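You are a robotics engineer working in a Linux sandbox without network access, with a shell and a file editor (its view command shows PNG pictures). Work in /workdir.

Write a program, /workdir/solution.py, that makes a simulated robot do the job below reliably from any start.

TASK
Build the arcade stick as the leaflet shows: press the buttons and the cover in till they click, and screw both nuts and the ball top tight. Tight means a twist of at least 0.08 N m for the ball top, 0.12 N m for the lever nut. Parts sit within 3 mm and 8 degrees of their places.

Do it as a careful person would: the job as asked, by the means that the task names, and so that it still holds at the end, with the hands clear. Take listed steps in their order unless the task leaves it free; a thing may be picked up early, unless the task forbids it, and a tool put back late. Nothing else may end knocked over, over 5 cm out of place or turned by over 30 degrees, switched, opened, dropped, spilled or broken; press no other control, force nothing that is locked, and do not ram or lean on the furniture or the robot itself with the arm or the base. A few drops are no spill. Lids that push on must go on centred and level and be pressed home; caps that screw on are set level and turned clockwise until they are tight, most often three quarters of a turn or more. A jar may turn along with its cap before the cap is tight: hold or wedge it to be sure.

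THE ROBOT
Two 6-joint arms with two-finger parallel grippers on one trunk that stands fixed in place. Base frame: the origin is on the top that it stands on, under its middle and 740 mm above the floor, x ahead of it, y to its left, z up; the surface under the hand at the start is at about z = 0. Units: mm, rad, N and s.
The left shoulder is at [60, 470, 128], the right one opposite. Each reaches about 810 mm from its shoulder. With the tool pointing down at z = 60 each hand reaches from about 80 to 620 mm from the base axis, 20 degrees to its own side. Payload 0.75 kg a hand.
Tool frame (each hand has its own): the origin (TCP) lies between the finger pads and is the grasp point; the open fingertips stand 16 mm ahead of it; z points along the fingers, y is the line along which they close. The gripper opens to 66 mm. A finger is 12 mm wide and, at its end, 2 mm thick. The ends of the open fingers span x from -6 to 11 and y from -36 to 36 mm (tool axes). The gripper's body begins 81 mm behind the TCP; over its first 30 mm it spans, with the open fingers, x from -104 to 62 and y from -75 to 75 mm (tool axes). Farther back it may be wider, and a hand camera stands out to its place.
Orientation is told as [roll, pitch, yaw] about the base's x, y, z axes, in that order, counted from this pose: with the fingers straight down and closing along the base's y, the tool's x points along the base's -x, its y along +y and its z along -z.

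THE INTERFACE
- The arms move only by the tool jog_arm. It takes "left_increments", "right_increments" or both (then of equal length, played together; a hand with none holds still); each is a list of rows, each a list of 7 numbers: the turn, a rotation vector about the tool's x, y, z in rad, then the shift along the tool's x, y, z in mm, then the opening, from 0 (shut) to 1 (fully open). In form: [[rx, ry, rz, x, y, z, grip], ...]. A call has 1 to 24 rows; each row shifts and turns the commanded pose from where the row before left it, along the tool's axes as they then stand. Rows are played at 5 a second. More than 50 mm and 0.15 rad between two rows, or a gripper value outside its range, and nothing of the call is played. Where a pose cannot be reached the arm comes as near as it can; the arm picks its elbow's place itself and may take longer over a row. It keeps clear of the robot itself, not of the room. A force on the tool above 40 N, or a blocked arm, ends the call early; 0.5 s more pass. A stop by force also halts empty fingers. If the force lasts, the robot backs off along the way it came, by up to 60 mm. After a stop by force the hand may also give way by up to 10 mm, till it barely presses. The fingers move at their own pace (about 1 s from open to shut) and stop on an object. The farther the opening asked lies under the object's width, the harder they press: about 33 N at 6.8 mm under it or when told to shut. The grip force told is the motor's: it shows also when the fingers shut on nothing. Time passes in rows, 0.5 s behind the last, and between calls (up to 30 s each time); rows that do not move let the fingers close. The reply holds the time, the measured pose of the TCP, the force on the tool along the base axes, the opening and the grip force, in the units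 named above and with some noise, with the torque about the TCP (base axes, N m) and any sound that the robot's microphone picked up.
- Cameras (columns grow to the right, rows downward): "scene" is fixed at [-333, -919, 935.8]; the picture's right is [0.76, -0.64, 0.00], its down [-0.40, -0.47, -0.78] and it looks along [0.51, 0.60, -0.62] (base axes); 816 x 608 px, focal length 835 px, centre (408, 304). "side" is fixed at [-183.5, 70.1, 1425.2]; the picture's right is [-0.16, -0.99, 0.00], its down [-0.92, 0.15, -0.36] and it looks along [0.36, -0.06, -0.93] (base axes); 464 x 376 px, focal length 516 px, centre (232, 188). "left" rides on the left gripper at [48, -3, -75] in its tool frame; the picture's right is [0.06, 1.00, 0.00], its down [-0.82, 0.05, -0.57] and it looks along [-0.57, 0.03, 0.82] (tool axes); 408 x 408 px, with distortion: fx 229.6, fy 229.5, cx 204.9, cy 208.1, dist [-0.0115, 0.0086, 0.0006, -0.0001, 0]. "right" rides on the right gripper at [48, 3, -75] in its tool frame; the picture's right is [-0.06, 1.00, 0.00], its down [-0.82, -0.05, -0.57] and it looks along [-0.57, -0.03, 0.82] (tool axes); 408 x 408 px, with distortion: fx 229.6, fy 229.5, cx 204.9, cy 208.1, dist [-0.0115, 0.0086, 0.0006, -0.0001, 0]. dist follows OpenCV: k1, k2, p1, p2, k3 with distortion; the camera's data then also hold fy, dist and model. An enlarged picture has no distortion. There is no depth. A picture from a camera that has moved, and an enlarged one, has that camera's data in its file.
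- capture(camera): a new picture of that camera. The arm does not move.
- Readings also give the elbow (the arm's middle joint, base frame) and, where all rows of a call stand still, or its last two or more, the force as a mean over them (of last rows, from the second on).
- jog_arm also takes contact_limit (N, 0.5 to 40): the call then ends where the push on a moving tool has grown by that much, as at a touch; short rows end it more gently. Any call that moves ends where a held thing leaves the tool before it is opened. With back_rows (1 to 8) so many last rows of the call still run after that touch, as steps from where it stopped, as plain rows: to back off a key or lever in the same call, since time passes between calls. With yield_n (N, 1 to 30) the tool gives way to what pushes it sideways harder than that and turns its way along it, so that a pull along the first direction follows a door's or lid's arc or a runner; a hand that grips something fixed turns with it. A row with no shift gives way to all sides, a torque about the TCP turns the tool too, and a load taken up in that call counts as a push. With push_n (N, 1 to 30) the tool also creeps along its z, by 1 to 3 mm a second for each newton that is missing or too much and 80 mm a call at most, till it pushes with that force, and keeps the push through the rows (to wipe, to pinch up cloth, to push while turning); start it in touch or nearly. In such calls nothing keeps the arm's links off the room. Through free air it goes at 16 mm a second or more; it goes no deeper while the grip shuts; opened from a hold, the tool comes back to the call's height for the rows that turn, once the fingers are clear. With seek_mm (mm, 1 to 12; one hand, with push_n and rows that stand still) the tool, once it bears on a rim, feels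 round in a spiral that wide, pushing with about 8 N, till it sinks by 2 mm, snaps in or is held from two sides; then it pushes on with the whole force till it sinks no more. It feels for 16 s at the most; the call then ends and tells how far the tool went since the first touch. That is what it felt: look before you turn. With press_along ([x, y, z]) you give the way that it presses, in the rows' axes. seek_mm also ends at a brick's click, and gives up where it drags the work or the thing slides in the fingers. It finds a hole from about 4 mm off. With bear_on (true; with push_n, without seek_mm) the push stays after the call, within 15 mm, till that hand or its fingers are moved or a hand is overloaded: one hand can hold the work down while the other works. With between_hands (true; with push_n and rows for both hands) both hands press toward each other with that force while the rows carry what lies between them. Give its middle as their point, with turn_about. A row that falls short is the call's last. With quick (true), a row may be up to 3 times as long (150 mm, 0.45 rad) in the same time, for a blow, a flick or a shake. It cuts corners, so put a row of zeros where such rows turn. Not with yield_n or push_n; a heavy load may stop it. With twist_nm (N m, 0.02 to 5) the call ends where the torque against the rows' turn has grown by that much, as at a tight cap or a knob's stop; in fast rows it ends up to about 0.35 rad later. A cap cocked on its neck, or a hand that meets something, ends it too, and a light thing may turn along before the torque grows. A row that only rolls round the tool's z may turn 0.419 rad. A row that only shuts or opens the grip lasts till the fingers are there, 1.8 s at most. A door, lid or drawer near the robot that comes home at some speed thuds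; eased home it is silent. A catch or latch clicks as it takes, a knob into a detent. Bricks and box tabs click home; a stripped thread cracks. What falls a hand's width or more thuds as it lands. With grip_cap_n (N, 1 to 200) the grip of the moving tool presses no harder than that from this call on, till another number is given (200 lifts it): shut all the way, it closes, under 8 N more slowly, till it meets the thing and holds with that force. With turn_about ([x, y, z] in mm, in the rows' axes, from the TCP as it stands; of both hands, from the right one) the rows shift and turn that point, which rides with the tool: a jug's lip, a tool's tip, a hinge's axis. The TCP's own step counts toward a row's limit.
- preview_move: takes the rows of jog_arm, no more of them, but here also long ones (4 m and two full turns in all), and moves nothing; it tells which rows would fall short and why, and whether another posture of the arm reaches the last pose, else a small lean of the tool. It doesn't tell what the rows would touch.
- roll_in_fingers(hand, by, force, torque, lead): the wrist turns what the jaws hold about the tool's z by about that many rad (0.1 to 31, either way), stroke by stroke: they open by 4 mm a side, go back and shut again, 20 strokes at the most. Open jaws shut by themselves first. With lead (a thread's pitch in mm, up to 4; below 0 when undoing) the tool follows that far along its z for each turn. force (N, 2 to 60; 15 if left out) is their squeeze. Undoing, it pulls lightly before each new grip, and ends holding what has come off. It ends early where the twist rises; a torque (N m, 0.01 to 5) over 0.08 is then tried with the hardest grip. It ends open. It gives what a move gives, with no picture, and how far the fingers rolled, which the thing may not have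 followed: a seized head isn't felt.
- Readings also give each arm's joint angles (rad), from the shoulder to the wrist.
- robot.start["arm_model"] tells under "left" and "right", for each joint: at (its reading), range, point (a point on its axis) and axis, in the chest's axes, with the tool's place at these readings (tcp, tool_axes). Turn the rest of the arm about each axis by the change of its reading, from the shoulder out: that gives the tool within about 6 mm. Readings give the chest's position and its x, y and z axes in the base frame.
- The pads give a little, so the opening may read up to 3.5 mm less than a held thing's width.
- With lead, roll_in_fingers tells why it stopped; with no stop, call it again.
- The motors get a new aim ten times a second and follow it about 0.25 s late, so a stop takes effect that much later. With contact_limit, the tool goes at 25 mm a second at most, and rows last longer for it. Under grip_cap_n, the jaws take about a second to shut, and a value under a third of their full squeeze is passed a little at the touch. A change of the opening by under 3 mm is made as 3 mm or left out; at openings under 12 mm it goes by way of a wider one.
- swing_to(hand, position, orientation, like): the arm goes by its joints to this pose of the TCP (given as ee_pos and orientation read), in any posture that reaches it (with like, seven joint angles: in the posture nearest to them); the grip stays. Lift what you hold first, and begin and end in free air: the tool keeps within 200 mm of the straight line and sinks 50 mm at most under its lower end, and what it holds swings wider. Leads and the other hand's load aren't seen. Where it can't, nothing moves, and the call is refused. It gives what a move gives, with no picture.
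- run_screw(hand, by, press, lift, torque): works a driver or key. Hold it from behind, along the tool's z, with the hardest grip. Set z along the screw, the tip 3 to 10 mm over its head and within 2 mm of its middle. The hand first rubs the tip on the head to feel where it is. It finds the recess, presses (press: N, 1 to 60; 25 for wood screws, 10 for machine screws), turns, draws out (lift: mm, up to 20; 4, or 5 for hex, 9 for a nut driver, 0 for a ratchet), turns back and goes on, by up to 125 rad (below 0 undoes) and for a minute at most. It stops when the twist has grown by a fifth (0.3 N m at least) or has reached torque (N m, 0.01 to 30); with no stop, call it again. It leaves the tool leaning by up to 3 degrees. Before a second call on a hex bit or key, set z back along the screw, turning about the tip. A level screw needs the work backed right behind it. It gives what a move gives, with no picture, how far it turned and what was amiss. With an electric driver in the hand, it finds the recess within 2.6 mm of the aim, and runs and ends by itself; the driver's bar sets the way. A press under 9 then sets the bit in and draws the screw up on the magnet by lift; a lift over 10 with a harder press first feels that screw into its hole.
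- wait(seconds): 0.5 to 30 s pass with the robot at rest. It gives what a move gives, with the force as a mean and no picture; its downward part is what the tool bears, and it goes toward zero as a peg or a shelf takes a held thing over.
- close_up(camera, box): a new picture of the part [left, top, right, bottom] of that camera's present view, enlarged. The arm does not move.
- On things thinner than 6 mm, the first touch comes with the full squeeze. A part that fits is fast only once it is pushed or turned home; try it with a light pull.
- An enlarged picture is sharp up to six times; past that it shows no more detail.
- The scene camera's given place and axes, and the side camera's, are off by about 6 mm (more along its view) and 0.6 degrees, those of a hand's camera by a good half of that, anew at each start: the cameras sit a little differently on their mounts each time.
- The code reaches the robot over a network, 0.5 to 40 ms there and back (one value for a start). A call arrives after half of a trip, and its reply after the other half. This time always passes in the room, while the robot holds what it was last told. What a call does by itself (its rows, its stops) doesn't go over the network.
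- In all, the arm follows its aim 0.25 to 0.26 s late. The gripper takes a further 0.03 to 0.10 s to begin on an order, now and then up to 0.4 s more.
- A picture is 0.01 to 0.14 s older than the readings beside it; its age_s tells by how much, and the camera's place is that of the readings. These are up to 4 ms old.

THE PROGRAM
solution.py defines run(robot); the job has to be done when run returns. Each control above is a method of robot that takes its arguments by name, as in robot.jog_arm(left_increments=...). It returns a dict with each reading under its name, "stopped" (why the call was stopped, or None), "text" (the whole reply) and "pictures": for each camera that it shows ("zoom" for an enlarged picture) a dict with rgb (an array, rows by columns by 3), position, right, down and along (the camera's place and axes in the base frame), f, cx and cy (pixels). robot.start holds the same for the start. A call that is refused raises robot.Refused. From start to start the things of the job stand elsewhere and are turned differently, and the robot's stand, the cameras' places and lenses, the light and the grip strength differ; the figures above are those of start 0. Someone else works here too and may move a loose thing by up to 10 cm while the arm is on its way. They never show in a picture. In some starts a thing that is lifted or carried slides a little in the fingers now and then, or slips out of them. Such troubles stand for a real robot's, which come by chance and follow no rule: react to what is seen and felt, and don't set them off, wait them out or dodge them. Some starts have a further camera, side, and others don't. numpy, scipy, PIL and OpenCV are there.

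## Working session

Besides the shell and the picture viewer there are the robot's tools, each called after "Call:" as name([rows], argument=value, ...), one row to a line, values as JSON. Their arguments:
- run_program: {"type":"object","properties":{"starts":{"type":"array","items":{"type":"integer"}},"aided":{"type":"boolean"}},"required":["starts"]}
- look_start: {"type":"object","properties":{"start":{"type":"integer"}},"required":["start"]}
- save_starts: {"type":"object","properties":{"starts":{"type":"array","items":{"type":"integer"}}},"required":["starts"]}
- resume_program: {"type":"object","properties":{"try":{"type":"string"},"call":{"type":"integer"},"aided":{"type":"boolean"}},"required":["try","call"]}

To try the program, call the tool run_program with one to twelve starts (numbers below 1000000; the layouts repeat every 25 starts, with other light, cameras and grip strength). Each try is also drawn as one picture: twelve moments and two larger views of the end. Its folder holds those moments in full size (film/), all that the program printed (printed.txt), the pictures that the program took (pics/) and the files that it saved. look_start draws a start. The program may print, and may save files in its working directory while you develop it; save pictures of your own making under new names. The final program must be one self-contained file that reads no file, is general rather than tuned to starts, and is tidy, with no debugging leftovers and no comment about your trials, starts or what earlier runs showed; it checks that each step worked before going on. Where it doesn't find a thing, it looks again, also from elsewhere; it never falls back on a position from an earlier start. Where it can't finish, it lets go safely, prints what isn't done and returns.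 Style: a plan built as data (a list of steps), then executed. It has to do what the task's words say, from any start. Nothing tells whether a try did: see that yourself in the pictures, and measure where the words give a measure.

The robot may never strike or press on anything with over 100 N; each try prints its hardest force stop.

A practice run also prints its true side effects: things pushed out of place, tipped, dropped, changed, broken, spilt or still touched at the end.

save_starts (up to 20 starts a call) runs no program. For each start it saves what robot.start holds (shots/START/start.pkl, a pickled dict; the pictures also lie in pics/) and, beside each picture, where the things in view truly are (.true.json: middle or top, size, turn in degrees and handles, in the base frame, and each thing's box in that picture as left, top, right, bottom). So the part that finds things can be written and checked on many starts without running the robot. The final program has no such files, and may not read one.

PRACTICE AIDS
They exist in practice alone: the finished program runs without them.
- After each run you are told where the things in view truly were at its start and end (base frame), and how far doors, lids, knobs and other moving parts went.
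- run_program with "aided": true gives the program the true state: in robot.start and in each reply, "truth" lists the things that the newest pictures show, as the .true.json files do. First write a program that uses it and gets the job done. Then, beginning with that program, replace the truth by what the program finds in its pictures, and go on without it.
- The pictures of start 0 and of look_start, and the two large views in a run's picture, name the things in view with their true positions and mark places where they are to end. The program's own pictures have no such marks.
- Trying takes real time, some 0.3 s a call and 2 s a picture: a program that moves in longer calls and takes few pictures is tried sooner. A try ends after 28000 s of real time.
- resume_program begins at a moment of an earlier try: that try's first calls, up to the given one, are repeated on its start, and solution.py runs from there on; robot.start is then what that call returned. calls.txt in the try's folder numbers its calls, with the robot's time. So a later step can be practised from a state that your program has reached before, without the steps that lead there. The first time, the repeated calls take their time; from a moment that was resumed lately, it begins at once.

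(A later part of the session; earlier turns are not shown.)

```bash
cd /workdir && cat src/d_hand.py
```

```text
# ---------------------------------------------------------------- arms

LIVE_JOINTS = [0, 1, 3, 4, 5, 6]
JOINT_MARGINS = np.array([0.06, 0.06, 0.25, 0.06, 0.06, 0.06])
JOINT_STIFFNESS = 1000 * np.array([43, 265, 227, 10, 37, 10])
ELBOW_ROOM = 500.0
FULL_OPENING = 66.0
TIP = 16.0
FINGER = np.array([[13.3, 13.54, -10], [8.4, 1.52, TIP], [8.4, 0, TIP], [-1.5, -0.11, 15.8], [-12.7, 3.0, -15]])
FINGER_SHADOW = np.array([[20.4, 40, -42], [13.4, 13.6, -10], [8.4, 1.6, TIP], [8.4, 0, TIP], [-1.6, -0.1, TIP],
                          [-27.6, 7, -57], [-16.6, 40, -57]])
CAMERA_MOUNTS = {side: pose(turn((0, 0, k * 3.43 * DEG)) @ turn((0, -35.08 * DEG, 0)) @ turn((0, 0, 90 * DEG)), (47.9, k * 2.85, z))
                 for side, k, z in (("left", -1, -75.1), ("right", 1, -73.6))}


def finger(outline, width, side):
    return (outline + (0, width / 2, 0)) * (1, side, 1)


def eased(rows):
    """Shares of a move, row by row, that start and end it gently."""
    speeds = np.convolve(np.ones(max(int(rows + 1), 3)), (1, 2, 1))
    return np.cumsum(speeds) / speeds.sum()


def box_skin(low, high, step):
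    grid = np.stack(np.meshgrid(*[np.linspace(a, b, int((b - a) / step) + 2) for a, b in zip(low, high)]), -1).reshape(-1, 3)
    return grid[((grid == low) | (grid == high)).any(1)]


GRIPPER_BODY = np.vstack([box_skin(low, high, 22) for low, high in (
    ((-34, -76, -102), (28, 76, -73)), ((20, -22, -97), (62, 22, -73)),
    ((-112, -27, -137), (-34, 27, -95)), ((-40, -30, -220), (30, 30, -137)))])


def gripper_skin(width):
    """Points on the gripper, in the tool's frame, with the room that each is to keep."""
    rows = []
    for z in (16, 12, 8, 3, -3, -10, -20, -32, -45, -58, -72):
        back, front = np.interp(z, (-50, -15, 16), (-26, -12.7, -1.5)), np.interp(z, (-50, -10, 16), (27, 13.3, 8.4))
        inner, outer = 0.1 * (TIP - z), np.interp(z, (-45, -10, 16), (29, 13.5, 1.5))
        rows += [(x, k * (width / 2 + y), z, 0.04 * (TIP - z)) for k in (-1, 1) for y in (inner, outer)
                 for x in np.linspace(back, front, 3 if z > -5 else 5)]
    return np.vstack([rows, np.c_[GRIPPER_BODY, np.full(len(GRIPPER_BODY), 7.0)]])


class Chain:
    """The kinematics of an arm as its motors read it."""

    def __init__(self, model, chest):
        self.at = np.array(model["at"])[LIVE_JOINTS]
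        self.limits = np.array(model["range"])[LIVE_JOINTS]
        self.points = carry(chest, model["point"])[LIVE_JOINTS]
        self.axes = unit(np.array(model["axis"])[LIVE_JOINTS] @ chest[:3, :3].T)
        self.tool = chest @ from_axes(model["tool_axes"], model["tcp"])
        self.shoulder = self.points[1]

    def frames(self, joints):
        """The tool's pose, and a point on the axis of each joint with that axis."""
        rotation, origin = np.eye(3), np.zeros(3)
        points, axes = [], []
        for point, axis, angle in zip(self.points, self.axes, joints - self.at):
            points.append(rotation @ point + origin)
            axes.append(rotation @ axis)
            rotation = rotation @ turn(axis * angle)
            origin = points[-1] - rotation @ point
        return pose(rotation, origin) @ self.tool, np.array(points), np.array(axes)

    def forward(self, joints):
        return self.frames(joints)[0]

    def jacobian(self, joints):
        tool, points, axes = self.frames(joints)
        return tool, np.vstack([np.cross(axes, tool[:3, 3] - points).T, axes.T])

    def bearing(self, position):
        return np.arctan2(*(position - self.shoulder)[1::-1])

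    def solve(self, goal, seed=None):
        """The joint angles for a pose, or None where the arm does not reach it."""
        if seed is None:
            seed = self.at.copy()
            seed[0] += self.axes[0, 2] * wrap(self.bearing(goal[:3, 3]) - self.bearing(self.tool[:3, 3]))
            tool, _, axes = self.frames(seed)
            seed[5] = wrap(seed[5] + axes[5, 2] * wrap(yaw_of(goal) - yaw_of(tool)))
        joints = np.array(seed, float)
        scale = np.array([1, 1, 1, 200, 200, 200.0])
        for _ in range(30):
            tool, slope = self.jacobian(joints)
            miss = scale * np.r_[goal[:3, 3] - tool[:3, 3], turn_of(goal[:3, :3] @ tool[:3, :3].T)]
            if length(miss) < 0.003:
                return joints
            slope = slope * scale[:, None]
            step = np.linalg.solve(slope.T @ slope + np.eye(6), slope.T @ miss)
            joints += step * min(1, 0.4 / np.abs(step).max())
        return None

    def load(self, joints):
        """How heavily the arm's weight bears on the shoulder."""
        _, points, axes = self.frames(joints)
        outward = np.cross(axes[1], UP)
        return (0.75 * (points[2] - points[1]) + 1.35 * (points[4] - points[1])) @ outward / 300


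class Hand:
    """An arm with its gripper and camera.  Poses are true ones, as far as the calibration tells."""

    ERROR_SPREAD = np.r_[np.array([1, 1, 1.5, 3, 3, 3]) * DEG, 2, 2, 2, 0.3 * DEG, 0.3 * DEG, 0.01 * DEG,
                         4, 4, 4, np.full(3, 0.4 * DEG), 0.1 * DEG]

    def __init__(self, robot, side):
        start = robot.start
        self.robot, self.side, self.sign = robot, side, 1 if side == "left" else -1
        self.chain = Chain(start["arm_model"][side], from_axes(start["chest axes"], start["chest position"]))
        self.note(start)
        self.told_mount = CAMERA_MOUNTS[side]
        self.errors = np.zeros(len(self.ERROR_SPREAD))
        self.command = None
        self.grip = 1.0
        self.way = np.zeros(6)
        self.learnt = np.zeros((2, 6))
        self.held = None

    # what the readings mean

    def note(self, reply):
        self.reply = reply
        told = pose(Rotation.from_euler("xyz", self.reading("orientation")).as_matrix() @ DOWN, self.reading("ee_pos"))
        rough = np.array(self.reading("joint angles"))[LIVE_JOINTS]
        fine = self.chain.solve(told, rough)
        self.joints = rough if fine is None else fine
        self.width = self.reading("width")
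        return reply

    def reading(self, name):
        return self.reply[f"{self.side}_{name}"]

    def bias(self, joints):
        return self.errors[:6] + np.eye(6)[1] * self.errors[18] * self.chain.load(joints)

    @property
    def base(self):
        foot = shift(*self.chain.shoulder)
        return foot @ twist(self.errors[6:12]) @ inverse(foot)

    @property
    def mount(self):
        return self.told_mount @ twist(self.errors[12:18])

    def pose_at(self, joints):
        return self.base @ self.chain.forward(joints + self.bias(joints))

    @property
    def pose(self):
        return self.pose_at(self.joints)

    def joints_for(self, goal, seed=None):
        true = self.chain.solve(inverse(self.base) @ goal, None if seed is None else seed + self.errors[:6])
        return None if true is None else true - self.bias(true)

    def allows(self, joints):
        """Whether a posture keeps off the joints' stops and the elbow off the room beside the bench."""
        low, high = self.chain.limits.T
        return bool((joints > low + JOINT_MARGINS).all() and (joints < high - 0.06).all()
                    and abs(self.chain.frames(joints)[1][2, 1]) < ELBOW_ROOM)

    def reach(self, goal, seed=None):
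        joints = self.joints_for(goal, seed)
        return joints if joints is not None and self.allows(joints) else None

    def reach_near(self, goal):
        """A posture for a pose that may give way toward the middle of the arm's range."""
        outward = (goal[:3, 3] - self.chain.shoulder) * (1, 1, 0)
        way = unit(outward) * np.sign(400 - length(outward))
        for distance in range(0, 200, 15):
            joints = self.reach(shift(*way * distance) @ goal)
            if joints is not None:
                return joints
        return None

    def skin(self, postures, width, load=None):
        """Points on the arm, its gripper and its load in these postures, with the room that each is to keep."""
        on_tool = gripper_skin(width)
        if load is not None:
            points = carry(load.pose, load.kind.form.skin)
            on_tool = np.vstack([on_tool, np.c_[points, np.zeros(len(points))]])
        rows = []
        for joints in postures:
            tool, points, _ = self.chain.frames(joints + self.bias(joints))
            forearm = np.linspace(points[4], points[2], 8)
            rows += [np.c_[carry(self.base @ tool, on_tool[:, :3]), on_tool[:, 3]], np.c_[forearm, np.full(8, 45.0)]]
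        rows = np.vstack(rows)
        return rows[:, :3], rows[:, 3]

    # seeing

    def look(self, box=None):
        if box is None:
            return self.view_of(self.robot.capture(camera=self.side)["pictures"][self.side])
        return self.view_of(self.robot.close_up(camera=self.side, box=box)["pictures"]["zoom"])

    def view_of(self, picture):
        view = View(picture)
        joints = self.chain.solve(view.told @ inverse(self.told_mount), self.joints)
        view.joints = self.joints = self.joints if joints is None else joints
        view.pose = self.pose @ self.mount
        margin = (1.0 if self.errors.any() else 7.0) * view.focal[0] / 100
        for side in (-1, 1):
            view.cover(carry(inverse(self.mount), finger(FINGER_SHADOW, self.width, side)), margin)
        view.free[:2] = view.free[-2:] = view.free[:, :2] = view.free[:, -2:] = 0
        return view

    def find_fingers(self, view):
        """Fits the outline of the open fingers, which tells how the camera sits on the gripper."""
        rows = []
        for side in (-1, 1):
            corners = finger(FINGER, self.width, side)[::side]
            rows += [stroke(a, b, 0.7) for a, b in zip(corners, corners[1:])]
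        rows = with_contrast(np.vstack(rows), LIGHTER)
        bare = copy(view)
        bare.free = np.ones_like(view.free)
        prior, sigma = inverse(self.told_mount), (4, 4, 4, 0.5 * DEG, 0.5 * DEG, 0.5 * DEG)
        fits = [fit_edges(bare, lambda seen: rows[bare.shows(carry(seen, rows[:, :3]))], prior, sigma,
                          (12, 8, 5, 3, 2, 1.5), prior @ shift(x, y, 0)) for x in (-5, 0, 5) for y in (-5, 0, 5)]
        return max(fits, key=lambda fit: fit.matched)

    # moving

    def lag(self, joints, way):
        """How far each joint stays from its command when it last moved the given way (+1 or -1)."""
        load = self.chain.load(joints)
        sag = np.array([0, 5 + 8 * load, 5, 0, 1.5, 0])
        friction = np.array([2.7, 7.5 + 4.8 * abs(load), 9, 3.5, 4.5, 4.3])
        learnt = self.learnt[0] * (1 - way) / 2 + self.learnt[1] * (1 + way) / 2
        return (sag - way * friction) / 1000 + learnt

    def anchor(self):
        """Gives the arm a command that is known, without moving it; only in free air."""
        self.way = np.zeros(6)
        command = self.chain.forward(self.joints - self.lag(self.joints, self.way))
        self.note(self.robot.swing_to(hand=self.side, position=command[:3, 3].tolist(), like=self.reading("joint angles"),
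                                      orientation=Rotation.from_matrix(command[:3, :3] @ DOWN).as_euler("xyz").tolist()))
        self.command = command

    def jog(self, rows, **options):
        return self.note(self.robot.jog_arm(**{self.side + "_increments": rows}, **options))

    def send(self, commands, **options):
        """Plays commanded joint angles, a row each; tells whether they were played to the end."""
        rows = []
        for joints in commands:
            goal = self.chain.forward(joints)
            step = twist_of(inverse(self.command) @ goal)
            count = int(max(length(step[:3]) / 48, length(step[3:]) / 0.145)) + 1
            start = self.command
            for k in range(1, count + 1):
                between = start @ twist(step * k / count)
                row = twist_of(inverse(self.command) @ between)
                rows.append([*row[3:].tolist(), *row[:3].tolist(), self.grip])
                self.command = between
        for first in range(0, len(rows), 24):
            if self.jog(rows[first:first + 24], **options)["stopped"]:
                self.command = None
                return False
        return True

    def follow(self, path, rest=0, **options):
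        """Leads the joints through a path of readings, making up for their sag and friction."""
        if self.command is None:
            self.anchor()
        path = np.array([self.joints] + list(path))
        commands = []
        for k, joints in enumerate(path):
            change = path[min(k + 2, len(path) - 1)] - path[max(k - 2, 0)]
            self.way = np.where(np.abs(change) > 0.0007, np.sign(change), self.way if k else 0)
            commands.append(joints - self.lag(joints, self.way))
        return self.send(commands + commands[-1:] * rest, **options)

    def learn(self, goal, rate):
        """Corrects the lag of the joints by how far they have missed a posture in free air."""
        for row, way in enumerate((-1, 1)):
            self.learnt[row] += rate * np.clip(self.joints - goal, -0.008, 0.008) * (self.way == way)

    def route(self, goal, start=None, pace=35.0):
        """Joint angles on the way to goal joint angles, along an arc round the shoulder."""
        start = self.joints if start is None else start
        ends = np.array([self.chain.forward(joints)[:3, 3] for joints in (start, goal)])
        bearings = np.unwrap([self.chain.bearing(end) for end in ends])
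        radii = length((ends - self.chain.shoulder)[:, :2])
        size = max(length(ends[1] - ends[0]) / pace, np.abs(goal - start).max() / 0.11)
        path = []
        for t in eased(size)[:-1]:
            seed = start + t * (goal - start)
            bearing, radius, z = (a + t * (b - a) for a, b in (bearings, radii, ends[:, 2]))
            x, y = self.chain.shoulder[:2] + radius * np.array([np.cos(bearing), np.sin(bearing)])
            joints = self.chain.solve(pose(self.chain.forward(seed)[:3, :3], (x, y, z)), seed)
            path.append(seed if joints is None else joints)
        return path + [goal]

    def line(self, goal, pace, start=None):
        """Joint angles on the straight way to a pose."""
        path = [self.joints if start is None else start]
        here = self.pose_at(path[0])
        step = twist_of(inverse(here) @ goal)
        for t in eased(max(length(step[:3]) / pace, length(step[3:]) / 0.1)):
            path.append(self.joints_for(here @ twist(step * t), path[-1]))
            if path[-1] is None:
                raise Trouble(f"the {self.side} hand cannot reach there")
        return path[1:]

    def go(self, path, rest=0, rate=0.3):
        """Follows a path through free air."""
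        if not self.follow(path, rest):
            raise Trouble(f"the {self.side} hand was stopped: {self.reply['stopped']}")
        self.learn(path[-1], rate)

    def miss(self, goal):
        return self.pose[:3, 3] - goal[:3, 3]

    def settle(self, goal, tolerance, pace=12.0, weights=(1, 1, 0.4)):
        """Goes straight to a pose and makes up for what the joints' friction leaves."""
        for _ in range(4):
            self.go(self.line(goal, pace))
            if length(self.miss(goal) * weights) < tolerance:
                break

    def push(self, start, end):
        """Bears straight down on what the tool touches, with a force that grows from start to end."""
        joints = self.joints
        per_newton = -self.chain.jacobian(joints)[1][2] / JOINT_STIFFNESS
        self.way = np.sign(per_newton) * (np.abs(per_newton) > 1e-4)
        hold = joints - self.lag(joints, self.way)
        return self.send([hold + force * per_newton for force in np.linspace(start, end, 4)])

    def heard(self, sound):
        return any(line.startswith("heard") and sound in line for line in self.reply["text"].splitlines())

    def set_opening(self, width, rows=4):
        self.grip = float(np.clip(width / FULL_OPENING, 0, 1))
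        self.jog([[0, 0, 0, 0, 0, 0, self.grip]] * rows)


def calibrate(hands, fingers, sightings, case):
    """Finds the arms' errors and the case's pose that best explain the sightings of both."""
    def root(fit, shift_floor, turn_floor, scale):
        floor = np.diag(np.repeat([shift_floor, turn_floor], 3) ** 2)
        spread_ = np.linalg.inv(fit.weight + np.diag([1e-3] * 3 + [10] * 3)) * scale ** 2 + floor
        return np.linalg.cholesky(np.linalg.inv(spread_)).T

    finger_roots = [root(fingers[hand], 0.1, 0.1 * DEG, 1.0) for hand in hands]
    case_roots = [root(fit, 0.35, 0.1 * DEG, 1.5) for _, _, fit in sightings]
    size = len(Hand.ERROR_SPREAD)

    def apply(values):
        for k, hand in enumerate(hands):
            hand.errors = values[3 + k * size:3 + (k + 1) * size] * Hand.ERROR_SPREAD
        return case @ level(10 * values[0], 10 * values[1], 0, 3 * DEG * values[2])

    def misses(values):
        placed = apply(values)
        rows = [values[:3] / 5, values[3:]]
        rows += [scale @ twist_of(inverse(fingers[hand].seen) @ inverse(hand.mount))
                 for hand, scale in zip(hands, finger_roots)]
        for (hand, joints, fit), scale in zip(sightings, case_roots):
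            miss = scale @ twist_of(inverse(hand.pose_at(joints) @ hand.mount @ fit.seen) @ placed)
            rows.append(miss / (1 + miss @ miss / 100) ** 0.25)
        return np.concatenate(rows)

    first = np.concatenate([np.zeros(3)] + [hand.errors / Hand.ERROR_SPREAD for hand in hands])
    return apply(least_squares(misses, first, method="lm", xtol=1e-4, ftol=1e-4).x)
```

```bash
cd /workdir && cat src/e_room.py src/f_bench.py
```

```text
# ---------------------------------------------------------------- the room

BENCH_AREA = np.array([-30.0, -640.0, 700.0, 660.0])
CASE_AREA = level(270, 0, CASE_HEIGHT, -90 * DEG)
CASE_SOLIDS = [CASE_BODY] + [cylinder(6, 0, 8, *stud) for stud in STUDS]
TRAY_FLOOR, TRAY_RIM = 4.0, 14.0
TRAY_SIZES = {1: (278, 232), -1: (278, 214)}
LEAFLET_FOOT = Prism(190, 420, 0, 6)
LEAFLET_SHEET = pose(turn((0, 25 * DEG, 0)), (-95, 0, 0)), [Prism(60, 420, 0, 300, 0, 30)]
UNDER_THE_MAT = Prism(4000, 4000, -100, -8)
ROBOT_SOLIDS = [cylinder(104, 0, 75), Prism(80, 110, 0, 170, 20), cylinder(70, 0, 1500)] + [
    solid for y in (470, -470) for solid in (Prism(204, 204, 0, 22, 55, 60, y), cylinder(135, 0, 165, 60, y))]


def tray_solids(wide, deep):
    return [Prism(wide, deep, -20, -4)] + [
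        solid for k in (-0.5, 0.5) for solid in (Prism(7, deep + 2, 0, TRAY_RIM, 0, k * (wide - 5)),
                                                 Prism(wide + 2, 7, 0, TRAY_RIM, 0, 0, k * (deep - 5)))]


def find_on_mat(mat, xs, ys, size, area):
    """The pose of the rectangle of this size, its middle within an area, that best explains a gap in the mat."""
    half = int(length(np.array(size)) / 4) + 8
    x, y = np.meshgrid(*[2.0 * np.arange(-half, half + 1)] * 2)
    inside = np.outer((ys > area[1]) & (ys < area[3]), (xs > area[0]) & (xs < area[2]))
    best = []
    for yaw in np.arange(-20, 20.1, 0.5) * DEG:
        apart = Prism(*size, -99, 99).distance(carry(level(0, 0, 0, -yaw), np.dstack([x, y, 0 * x])))
        kernel = np.float32(apart * np.exp(-0.5 * (apart / 4) ** 2))
        _, score, _, (i, j) = cv2.minMaxLoc(cv2.filter2D(mat, -1, kernel, borderType=cv2.BORDER_CONSTANT) * inside)
        best.append((score, xs[i], ys[j], 0, yaw))
    return level(*max(best)[1:])


class Room:
    """What stands on and round the bench."""

    def __init__(self):
        self.case = CASE_AREA
        self.trays = []     # pairs of a pose and solids
        self.leaflet = None
        self.walls = []
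        self.loose = []
        self.fitted = []    # their poses are given on the case

    def map_furniture(self, views):
        """Finds the trays, the leaflet and the walls where no picture shows the green mat."""
        xs, ys = np.arange(-60, 780, 2.0), np.arange(-700, 720, 2.0)
        green = np.full((len(ys), len(xs)), -9, np.float32)
        for view in views:
            pixels, known = flatten(view, inverse(view.pose), xs, ys)
            green = np.maximum(green, np.where(known > 0, view.sample(view.tones, pixels) @ np.float32([0, -0.25, 1]), -9))
        low, high = np.percentile(green[green > -9], (15, 75))
        mat = np.float32(np.clip(2 * (green - low) / (high - low) - 1, -0.7, 0.7) * (green > -9))
        self.trays = [(find_on_mat(mat, xs, ys, size, (200, side * 300 - 110, 400, side * 300 + 110)), tray_solids(*size))
                      for side, size in TRAY_SIZES.items()]
        self.leaflet = find_on_mat(mat, xs, ys, (LEAFLET_FOOT.wide, LEAFLET_FOOT.deep), (480, -130, 680, 130))
        far, left = xs[np.cumsum(mat[np.abs(np.abs(ys) - 400) < 100].sum(0) * (xs > 550)).argmax()], \
            ys[np.cumsum(mat[:, np.abs(xs - 400) < 200].sum(1) * (ys > 480)).argmax()]
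        self.walls = [Prism(400, 4000, 0, 2000, 0, far + 200), Prism(4000, 400, 0, 2000, 0, 0, left + 200)]

    def floor(self, place):
        on_tray = any(solids[0].distance(carry(inverse(tray), (*place[:2], -10))) < -2 for tray, solids in self.trays)
        return TRAY_FLOOR if on_tray else 0.0

    def on_case(self):
        return [(thing.pose, thing.kind.form.solids) for thing in self.fitted]

    def furniture(self):
        bodies = [(np.eye(4), ROBOT_SOLIDS + self.walls), (np.eye(4), [UNDER_THE_MAT]), (self.case, CASE_SOLIDS)]
        if self.leaflet is not None:
            bodies += [(self.leaflet, [LEAFLET_FOOT]), (self.leaflet @ LEAFLET_SHEET[0], LEAFLET_SHEET[1])]
        return bodies + [(self.case @ place, solids) for place, solids in self.on_case()]

    def obstacles(self, apart_from=None):
        return self.furniture() + self.trays + [(thing.pose, thing.kind.form.solids) for thing in self.loose
                                                if thing is not apart_from]

    def in_sight(self, eye, place):
        ray = place + np.arange(0, 300, 3.0)[:, None] * unit(eye - place)
        return clearance(self.furniture(), ray[ray[:, 2] < eye[2]], 0.0) > 0

    def add(self, view, things):
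        """Enters sightings in the map; of two at one place the surer one stays."""
        for thing in things:
            thing.pose = level(*thing.place[:2], self.floor(thing.place), yaw_of(thing.pose))
            rivals = [other for other in self.loose if thing.overlaps(other)]
            if (self.in_sight(view.pose[:3, 3], thing.place + UP * min(thing.kind.form.height, 30))
                    and all(thing.merit > other.merit for other in rivals)):
                self.loose = [other for other in self.loose if other not in rivals] + [thing]


def clearance(bodies, points, margins):
    """How far, up to 25 mm, points keep from the bodies beyond their margins."""
    margins = np.broadcast_to(margins, len(points))
    least, lows = 25.0, points[:, 2] - margins
    for place, solids in bodies:
        near = lows < (place[2, 3] + max(solid.high for solid in solids) + 25 if place[2, 2] > 0.99 else np.inf)
        if near.any():
            least = min(least, (distance_to(solids, carry(inverse(place), points[near])) - margins[near]).min())
    return least


# ---------------------------------------------------------------- getting about

WIDE_SEARCH, NEAR_SEARCH = (8, 6, 6, 4, 4, 3, 2, 1.5, 1.2), (4, 3, 2, 1.5, 1.2)
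# Looks of the left hand, mirrored for the right: aim (x, y), yaw and pitch in degrees, distance.
CALIBRATION_LOOKS = [((0, 30), 0, 0, 290), ((-10, -20), 45, 0, 220), ((20, 80), 0, 0, 170),
                     ((-20, 40), -50, 28, 310), ((0, 50), -95, 32, 320), ((10, 50), -130, 20, 260),
                     ((-10, -10), -140, 0, 230), ((20, -30), -70, 0, 190), ((-20, 60), -90, -8, 200)]
SURVEY_LOOKS = [((300, 70), -90, 0, 390), ((80, 270), -170, 20, 390), ((300, 240), -90, 0, 390),
                ((550, 340), 0, 8, 390), ((330, 410), 90, 0, 390)]
SURVEY_BOXES = [None, [0, 0, 208, 208], [200, 0, 408, 208]]


def sight_pose(target, yaw, pitch, distance, angle=10 * DEG):
    """The tool's pose that shows a target at a distance, this far off the fingers' direction."""
    sight = np.array([48 - distance * np.sin(angle), 0, distance * np.cos(angle) - 75])
    return tool_pose(target, yaw, pitch) @ shift(*-sight)


def raised(matrix, height):
    return shift(0, 0, height) @ matrix


def square(place, reach):
    return np.r_[np.maximum(place[:2] - reach, BENCH_AREA[:2]), np.minimum(place[:2] + reach, BENCH_AREA[2:])]


class Rig:
    """Both hands in the room: calibration, free moves and the survey."""

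    def __init__(self, robot):
        self.hands = [Hand(robot, side) for side in ("left", "right")]
        self.room = Room()

    def other(self, hand):
        return self.hands[hand is self.hands[0]]

    def gap(self, hand, postures, width, load=None, apart_from=None):
        return clearance(self.room.obstacles(apart_from), *hand.skin(postures, width, load))

    def ways(self, hand, goal):
        """Paths to a posture, the plainest first."""
        def over(joints, height):
            here = hand.pose_at(joints)
            return joints if here[2, 3] >= height else hand.reach(raised(here, height - here[2, 3]), joints)

        ends = hand.joints, goal
        yield [goal]
        for height in (120, 150, 190):
            yield [over(joints, height) for joints in ends] + [goal]
        for x, y, height in ((330, 330, 170), (300, 230, 200), (380, 400, 230)):
            hubs = [hand.reach(pose(hand.pose_at(joints)[:3, :3], (x, hand.sign * y, height)), joints) for joints in ends]
            yield [over(ends[0], 120)] + hubs + [over(goal, 120), goal]

    def travel(self, hand, goal):
        """Moves a hand to a posture, round whatever stands in the way."""
        if goal is None:
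            raise Trouble(f"the {hand.side} hand cannot reach there")
        enough = min(15.0, self.gap(hand, [hand.joints, goal], hand.width, hand.held) - 1)
        best = (-np.inf, None)
        for stops in self.ways(hand, goal):
            path = [hand.joints]
            for stop in stops:
                if stop is not None and np.abs(stop - path[-1]).max() > 1e-4:
                    path += hand.route(stop, path[-1])
            halves = [(a + b) / 2 for a, b in zip(path, path[1:])]
            best = max(best, (self.gap(hand, path + halves, hand.width, hand.held), path), key=lambda entry: entry[0])
            if best[0] >= enough:
                break
        if best[0] < min(enough, 0.0):
            raise Trouble(f"the {hand.side} hand finds no free way")
        hand.go(best[1][1:] or [goal])

    def park(self, hand):
        aside = tool_pose((330, hand.sign * 400, 240), 0)
        if length(hand.miss(aside)) > 30:
            self.travel(hand, hand.reach(aside))

    def take_turn(self, hand):
        self.park(self.other(hand))

    def sight_case(self, view, reach, turns):
        trials = search_case(view, inverse(view.pose) @ self.room.case, reach, np.arange(-turns, turns + 1, 2.5) * DEG)
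        edges = case_edges(view, self.room.on_case())
        fits = [fit_edges(view, edges, trial, (30, 30, 30, 0.1, 0.1, 0.1), WIDE_SEARCH) for trial in trials[:3]]
        best = max(fits, key=lambda fit: fit.matched)
        return best if best.share > 0.6 and best.matched > 150 else None

    def calibrate(self):
        room, sightings = self.room, []
        fingers = {hand: hand.find_fingers(hand.look()) for hand in self.hands}
        for hand in self.hands:
            self.take_turn(hand)
            for (x, y), yaw, pitch, distance in CALIBRATION_LOOKS:
                aim = room.case[:3, 3] + (x, hand.sign * y, 0)
                self.travel(hand, hand.reach_near(sight_pose(aim, hand.sign * yaw * DEG, pitch * DEG, distance)))
                view = hand.look()
                known = sum(seen_by is hand for seen_by, _, _ in sightings)
                fit = self.sight_case(view, *((30, 5) if known else (110, 20)))
                if fit:
                    sightings.append((hand, view.joints, fit))
                    if len(sightings) == 1:
                        seen = view.pose @ fit.seen
                        room.case = level(*seen[:2, 3], CASE_HEIGHT, yaw_of(seen))
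                    if known in (0, 3):
                        room.case = calibrate(self.hands, fingers, sightings, room.case)
            if sum(seen_by is hand for seen_by, _, _ in sightings) < 4:
                raise Trouble(f"the {hand.side} camera does not find the case")
        room.case = calibrate(self.hands, fingers, sightings, room.case)

    def survey(self, hands):
        views = []
        for hand in hands:
            self.take_turn(hand)
            for (x, y), yaw, pitch, distance in SURVEY_LOOKS:
                aim = np.array([x, hand.sign * y, 0])
                self.travel(hand, hand.reach_near(sight_pose(aim, hand.sign * yaw * DEG, pitch * DEG, distance)))
                views += [hand.look(box) for box in SURVEY_BOXES]
        if self.room.leaflet is None:
            self.room.map_furniture(views[::len(SURVEY_BOXES)])
        for view in views:
            self.room.add(view, detect(view, KINDS, square(view.pose[:3, 3], 400)))
```

```bash
cd /workdir && cat src/g_skills.py dev/harness.py dev/dbg.py dev/build.sh dev/x4.py dev/x5.py
```

```text
# ---------------------------------------------------------------- handling parts

PAD_MIDDLE = 3.4
STANDOFF = 70.0
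AHEAD_BOX = [84, 10, 324, 250]
PITCHES = np.array([0, 12, -12, 22, -22, 32, -30, 40]) * DEG


@dataclass
class Step:
    """A part, its seat on the case, and how far over the seat it first meets anything."""
    kind: Kind
    seat: np.ndarray
    entry: float
    release: float      # how far over the seat the fingers let go
    method: str


@dataclass
class Grasp:
    hand: Hand
    on_part: np.ndarray
    opening: float
    cost: float


def shortfall(gap):
    return np.inf if gap < 0.5 else 12 / gap + max(0.0, 6 - gap)


class Fitter(Rig):
    def grasps(self, thing, hand, off_axis):
        """The ways in which a hand can take a part where it stands, with what speaks against each."""
        form = thing.kind.form
        for pitch in PITCHES:
            found = []
            for yaw in form.grip_yaws:
                on_part = form.grasp(yaw, pitch, off_axis)
                tool = thing.pose @ on_part
                joints = hand.reach(tool)
                before = None if joints is None else hand.reach(tool @ shift(0, 0, -STANDOFF), joints)
                if before is None or abs(joints[5]) > 2.7:
                    continue
                postures = [joints + t * (before - joints) for t in (0, 0.15, 0.3, 0.6, 1)]
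                for slack, cost in ((12, 0), (7, 3)):
                    cost += shortfall(self.gap(hand, postures, form.grip_width + slack, apart_from=thing))
                    found.append(Grasp(hand, on_part, form.grip_width + slack, cost + abs(pitch) / (4 * DEG) + 0.4 * abs(joints[5])))
                    if cost < 3:
                        break
            yield from sorted((grasp for grasp in found if grasp.cost < np.inf), key=lambda grasp: grasp.cost)[:4]

    def placing(self, hand, form, in_hand, seat, rise):
        """The best turn of a part on its seat, as a cost and the part's pose; in_hand is its pose in the tool's frame."""
        best = (np.inf, None)
        inward = unit((self.room.case[:3, 3] - seat[:3, 3]) * (1, 1, 0))
        for yaw in np.arange(0, 2 * np.pi - 0.01, form.symmetry or 15 * DEG):
            placed = seat @ level(0, 0, 0, yaw)
            tool = placed @ inverse(in_hand)
            joints = hand.reach(tool)
            above = None if joints is None else hand.reach(raised(tool, rise), joints)
            if above is not None and abs(joints[5]) < 2.8:
                low = max(6.0, CASE_HEIGHT + 3 - carry(tool, (0, 0, TIP))[2]) if seat[2, 3] > 20 else 0.0
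                gap = self.gap(hand, [joints + low / rise * (above - joints), above], form.grip_width + 6)
                cost = shortfall(gap + 2) + 1.5 * (1 - tool[:3, 0] @ inward) + 0.3 * abs(joints[5])
                best = min(best, (cost, placed), key=lambda entry: entry[0])
        return best

    def measure(self, hand, view, thing, reach):
        """The pose in which a part stands, as this hand's camera sees it."""
        form = thing.kind.form
        sigma = (4, 4, 3, 0.5 * DEG, 0.5 * DEG, 3 * DEG if form.symmetry else 1e-4)
        seen = view.pose @ fit_form(view, form, inverse(view.pose) @ thing.pose, sigma, reach).seen
        return level(*seen[:3, 3], yaw_of(seen))

    def pick(self, thing, grasp):
        hand, form = grasp.hand, thing.kind.form
        self.take_turn(hand)
        hand.grip = 1.0
        self.travel(hand, hand.reach(thing.pose @ grasp.on_part @ shift(0, 0, -STANDOFF)))
        view = hand.look(AHEAD_BOX)
        found = detect(view, [thing.kind], square(thing.place, 25 + form.radius), 0.5)
        note("found", [(t.place, round(t.score, 2)) for t in found])
        thing.pose = level(*found[0].place, yaw_of(thing.pose) + (wrap(yaw_of(found[0].pose) - yaw_of(thing.pose), form.symmetry) if form.symmetry else 0))
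        thing.pose = self.measure(hand, view, thing, 1.5)
        note("m1", thing.place, yaw_of(thing.pose) / DEG)
        hand.grip = grasp.opening / FULL_OPENING
        hand.go(hand.line(thing.pose @ grasp.on_part @ shift(0, 0, -28), 14))
        thing.pose = self.measure(hand, hand.look(AHEAD_BOX), thing, 1.5)
        note("m2", thing.place, yaw_of(thing.pose) / DEG)
        tool = thing.pose @ grasp.on_part
        hand.settle(tool, 1.3, 7.0, (1, 1, 1))
        hand.set_opening(0, 1)
        note("width", hand.width, hand.reading("finger_force"), hand.miss(tool))
        hand.held = Thing(thing.kind, inverse(hand.pose) @ thing.pose)
        self.room.loose.remove(thing)
        hand.go(hand.line(raised(hand.pose, 50), 14.0))
        self.feel(hand, hand.look(AHEAD_BOX))

    def feel(self, hand, view):
        """Measures how the part sits in the fingers."""
        form = hand.held.kind.form
        prior = inverse(hand.mount) @ hand.held.pose
        fit, tipped = (fit_form(view, form, prior, (2, 2, 2, lean, lean, 2 * DEG if form.symmetry else 1e-4), 2.5)
                       for lean in (0.1 * DEG, 4 * DEG))
        change = twist_of(inverse(prior) @ tipped.seen)
        note("tipped ", change[:3], change[3:] / DEG, tipped.matched, tipped.tried)
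        if tipped.share > 1.15 * fit.share:
            fit = tipped
        change = twist_of(inverse(prior) @ fit.seen)
        note("in hand", change[:3], change[3:] / DEG, fit.matched, fit.tried, "w", hand.width)
        hand.held.pose = hand.mount @ fit.seen

    def find_case(self, hand, view):
        """The pose of the case as this hand's camera sees it from here."""
        into = inverse(view.pose) @ self.room.case
        covers = self.room.on_case()
        if hand.held:
            covers.append((inverse(self.room.case) @ hand.pose @ hand.held.pose, hand.held.kind.form.solids))
        fit = fit_edges(view, case_edges(view, covers), into, (3, 3, 2, 0.2 * DEG, 0.2 * DEG, 1 * DEG), WIDE_SEARCH[2:])
        change = twist_of(inverse(into) @ fit.seen)
        note("case", change[:3], change[3:] / DEG, fit.matched, fit.tried)
        return view.pose @ fit.seen

    def insert(self, hand, step):
        """Brings the held part over its seat and lowers it to where it is let go."""
        form = step.kind.form
        cost, placed = self.placing(hand, form, hand.held.pose, self.room.case @ step.seat, step.entry + 30)
        placed = inverse(self.room.case) @ placed
        self.travel(hand, hand.reach(raised(self.room.case @ placed @ inverse(hand.held.pose), step.entry + 30)))
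        self.feel(hand, hand.look(AHEAD_BOX))
        case = self.find_case(hand, hand.look())
        for _ in range(5):
            hand.go(hand.line(raised(case @ placed @ inverse(hand.held.pose), step.entry + 3.5), 7))
            case = self.find_case(hand, hand.look())
            tool = case @ placed @ inverse(hand.held.pose)
            off = (hand.pose @ hand.held.pose)[:3, 3] - (case @ placed)[:3, 3]
            note("off", off - UP * step.entry)
            if length(off[:2]) > 0.9:
                continue
            for depth in (max(step.entry - 7, step.release), step.release):
                hand.follow(hand.line(raised(tool, depth - 1), 3))
                note("down", depth, hand.miss(tool), hand.reading("force"))
                if hand.miss(tool)[2] > depth + 2.5:
                    break
                if depth == step.release:
                    return tool, case
        raise Trouble(f"the {step.kind.name} does not go in")

    def let_go(self, hand, rise):
        hand.set_opening(hand.held.kind.form.grip_width + 7, 2)
        hand.held = None
        hand.go(hand.line(raised(hand.pose, rise), 8))

    def press(self, hand, top):
        """Presses on a point with shut fingers till something snaps in."""
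        tool = pose(hand.pose[:3, :3], top) @ shift(-PAD_MIDDLE, 0, -TIP)
        hand.set_opening(0, 1)
        hand.settle(raised(tool, 10), 1.5)
        hand.follow(hand.line(raised(tool, -3), 3))
        snapped = False
        for force in (12, 19, 26, 33):
            hand.push(force - 7, force)
            note("push", force, hand.miss(tool), hand.reading("force"), hand.heard("snap"))
            if hand.heard("snap"):
                snapped = True
                break
        hand.go(hand.line(raised(tool, 30), 10))
        return snapped


def seat(spot, z):
    return level(*spot, z)


LEVER_SPOT, BOARD_SPOT = (LEVER_POCKET.x, LEVER_POCKET.y), (BOARD_POCKET.x, BOARD_POCKET.y)
PLAN = ([Step(BOARD, seat(BOARD_SPOT, -23.5), 23.5, 0, "lay"), Step(COVER, seat(BOARD_SPOT, -6), 6, 3.5, "click")]
        + [Step(WHITE, seat(hole, -17), 17, 6, "click") for hole in SMALL_HOLES]
        + [Step(kind, seat(hole, -17), 17, 6, "click")
           for kind, hole in zip((RED, RED, YELLOW, YELLOW, GREEN, GREEN, BLUE, BLUE), LARGE_HOLES)]
        + [Step(LEVER, seat(LEVER_SPOT, -27), 27, 0, "lay")]
        + [Step(NUT, seat(stud, 2.3), 5.7, 4, "screw") for stud in STUDS]
        + [Step(SLEEVE, seat(LEVER_SPOT, 2.3), 40.2, 0, "lay"), Step(DISC, seat(LEVER_SPOT, 2.3), 40.2, 0, "lay"),
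           Step(BALL, seat(LEVER_SPOT, 35), 7.5, 5, "screw")])


def note(*words):
    pass


import pickle, time, os, sys, traceback
np.set_printoptions(precision=2, suppress=True, linewidth=200)
class Counter:
    def __init__(self, robot, n=0):
        self._r, self.n, self.start, self.Refused = robot, n, robot.start, getattr(robot, 'Refused', Exception)
        self.trace = open('trace.txt', 'w')
    def __getattr__(self, name):
        f = getattr(self._r, name)
        def call(**k):
            self.n += 1
            r = f(**k)
            if name not in ('capture', 'close_up'):
                side = k.get('hand') or ('left' if 'left_increments' in k else 'right')
                t = r.get('text', '')
                extra = [l for l in t.split('\n') if l and not l.startswith(('left_', 'right_', 'clock', 'chest'))]
                self.trace.write(f"{self.n} {name} {side} rows={len(k.get(side + '_increments', []))} p={r[side + '_ee_pos']} F={r[side + '_force']} w={r[side + '_width']} g={r[side + '_finger_force']} stop={r['stopped']} {extra}\n")
            else:
                self.trace.write(f"{self.n} {name} {k}\n")
            self.trace.flush()
            return r
        return call
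def _names():
    return {id(v): k for k, v in globals().items() if isinstance(v, (Kind, Form)) or (isinstance(v, type) and v.__module__ == Kind.__module__)} | {id(k.form): k.name for k in KINDS}
def dump(obj, f):
    names = _names()
    class P(pickle.Pickler):
        def persistent_id(self, o): return 'ROBOT' if isinstance(o, Counter) else names.get(id(o))
    with open(f, 'wb') as o: P(o).dump(obj)
def undump(f, robot=None):
    forms = {k.name: k.form for k in KINDS}
    class U(pickle.Unpickler):
        def persistent_load(self, k): return robot if k == 'ROBOT' else forms.get(k) or globals()[k]
    return U(open(f, 'rb')).load()
def checkpoint(job, label=''):
    robot = job.hands[0].robot
    for h in job.hands: h.reply = {k: v for k, v in h.reply.items() if k != 'pictures'}
    dump(job, f'ck_{robot.n}.pkl'); print(f'[ck {robot.n}] {label}')
def restore(robot, name, n):
    robot = Counter(robot, n)
    return undump(f'/workdir/runs/{name}/ck_{n}.pkl', robot)
def overlay(view, items, name):
    s = 2
    im = cv2.resize(view.rgb[:, :, ::-1], None, fx=s, fy=s, interpolation=cv2.INTER_CUBIC)
    for rows, seen in items:
        for p in (view.pixels(carry(seen, rows[:, :3])) + .5) * s - .5:
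            cv2.circle(im, (int(p[0] + .5), int(p[1] + .5)), 1, (255, 0, 255), -1)
    cv2.imwrite(name + '.png', im)

_fit_edges = fit_edges
DRAW = [False, 0]
def fit_edges(view, edges, prior, sigma, reaches, start=None):
    fit = _fit_edges(view, edges, prior, sigma, reaches, start)
    if DRAW[0] and sys._getframe(2).f_code.co_name != 'detect':
        view.items = getattr(view, 'items', []) + [(edges(fit.seen), fit.seen)]
        if not hasattr(view, 'name'): DRAW[1] += 1; view.name = f'o{DRAW[1]:02d}'
        overlay(view, view.items, view.name)
    return fit
def upgrade(job):
    job.__class__ = Fitter
    return job
def note(*words):
    print('  ', *[round(float(w), 2) if isinstance(w, (float, np.floating)) else w for w in words])
def simple(job, step, hand, off=PAD_MIDDLE, pitch=None):
    print(step.kind.name, job.hands[0].robot.n)
    thing = [t for t in job.room.loose if t.kind is step.kind][0]
    g = min(job.grasps(thing, hand, off), key=lambda g: g.cost); note('grasp', g.cost, g.opening, tilt_of(g.on_part) / DEG)
    job.pick(thing, g); checkpoint(job, 'picked')
    return job.insert(hand, step)
#!/bin/bash
# usage: dev/build.sh [extra files appended]
cd /workdir; cat src/*.py "$@" > solution.py; cat src/*.py > dev/sol.py; python3 -m py_compile solution.py && wc -l solution.py
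def run(robot):
    robot = Counter(robot)
    rig = Rig(robot); t = time.time()
    rig.calibrate(); print(rig.room.case[:3, 3], time.time() - t)
    rig.survey(rig.hands); print(time.time() - t)
    for th in rig.room.loose: print(th.kind.name, th.place, round(th.score, 2), round(th.sharpness, 1))
    checkpoint(rig)
def run(robot):
    job = upgrade(restore(robot, '013_start0', 84)); DRAW[0] = True
    L, R = job.hands; room = job.room
    for k in (0, 1, 13):
        step = PLAN[k]
        tool, case = simple(job, step, L)
        job.let_go(L, 20 + (step.entry if k == 0 else 0))
        if step.method == 'click':
            job.press(L, carry(case @ step.seat, (0, 0, step.kind.form.height)))
        room.fitted.append(Thing(step.kind, step.seat))
        L.grip = 1; L.go(L.line(raised(L.pose, 25), 12)); v = L.look(); c = job.find_case(L, v)
        f = fit_form(v, step.kind.form, inverse(v.pose) @ c @ step.seat, (2, 2, 3, .03, .03, .05), 2.5, [(inverse(v.pose) @ c, [CASE_BODY])] if k else [])
        note('seated', twist_of(inverse(c @ step.seat) @ v.pose @ f.seen) / [1, 1, 1, DEG, DEG, DEG], f.matched, f.tried)
        checkpoint(job, 'done')
    tool, case = simple(job, PLAN[14], L, 0.5)
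    checkpoint(job, 'nut on')
```

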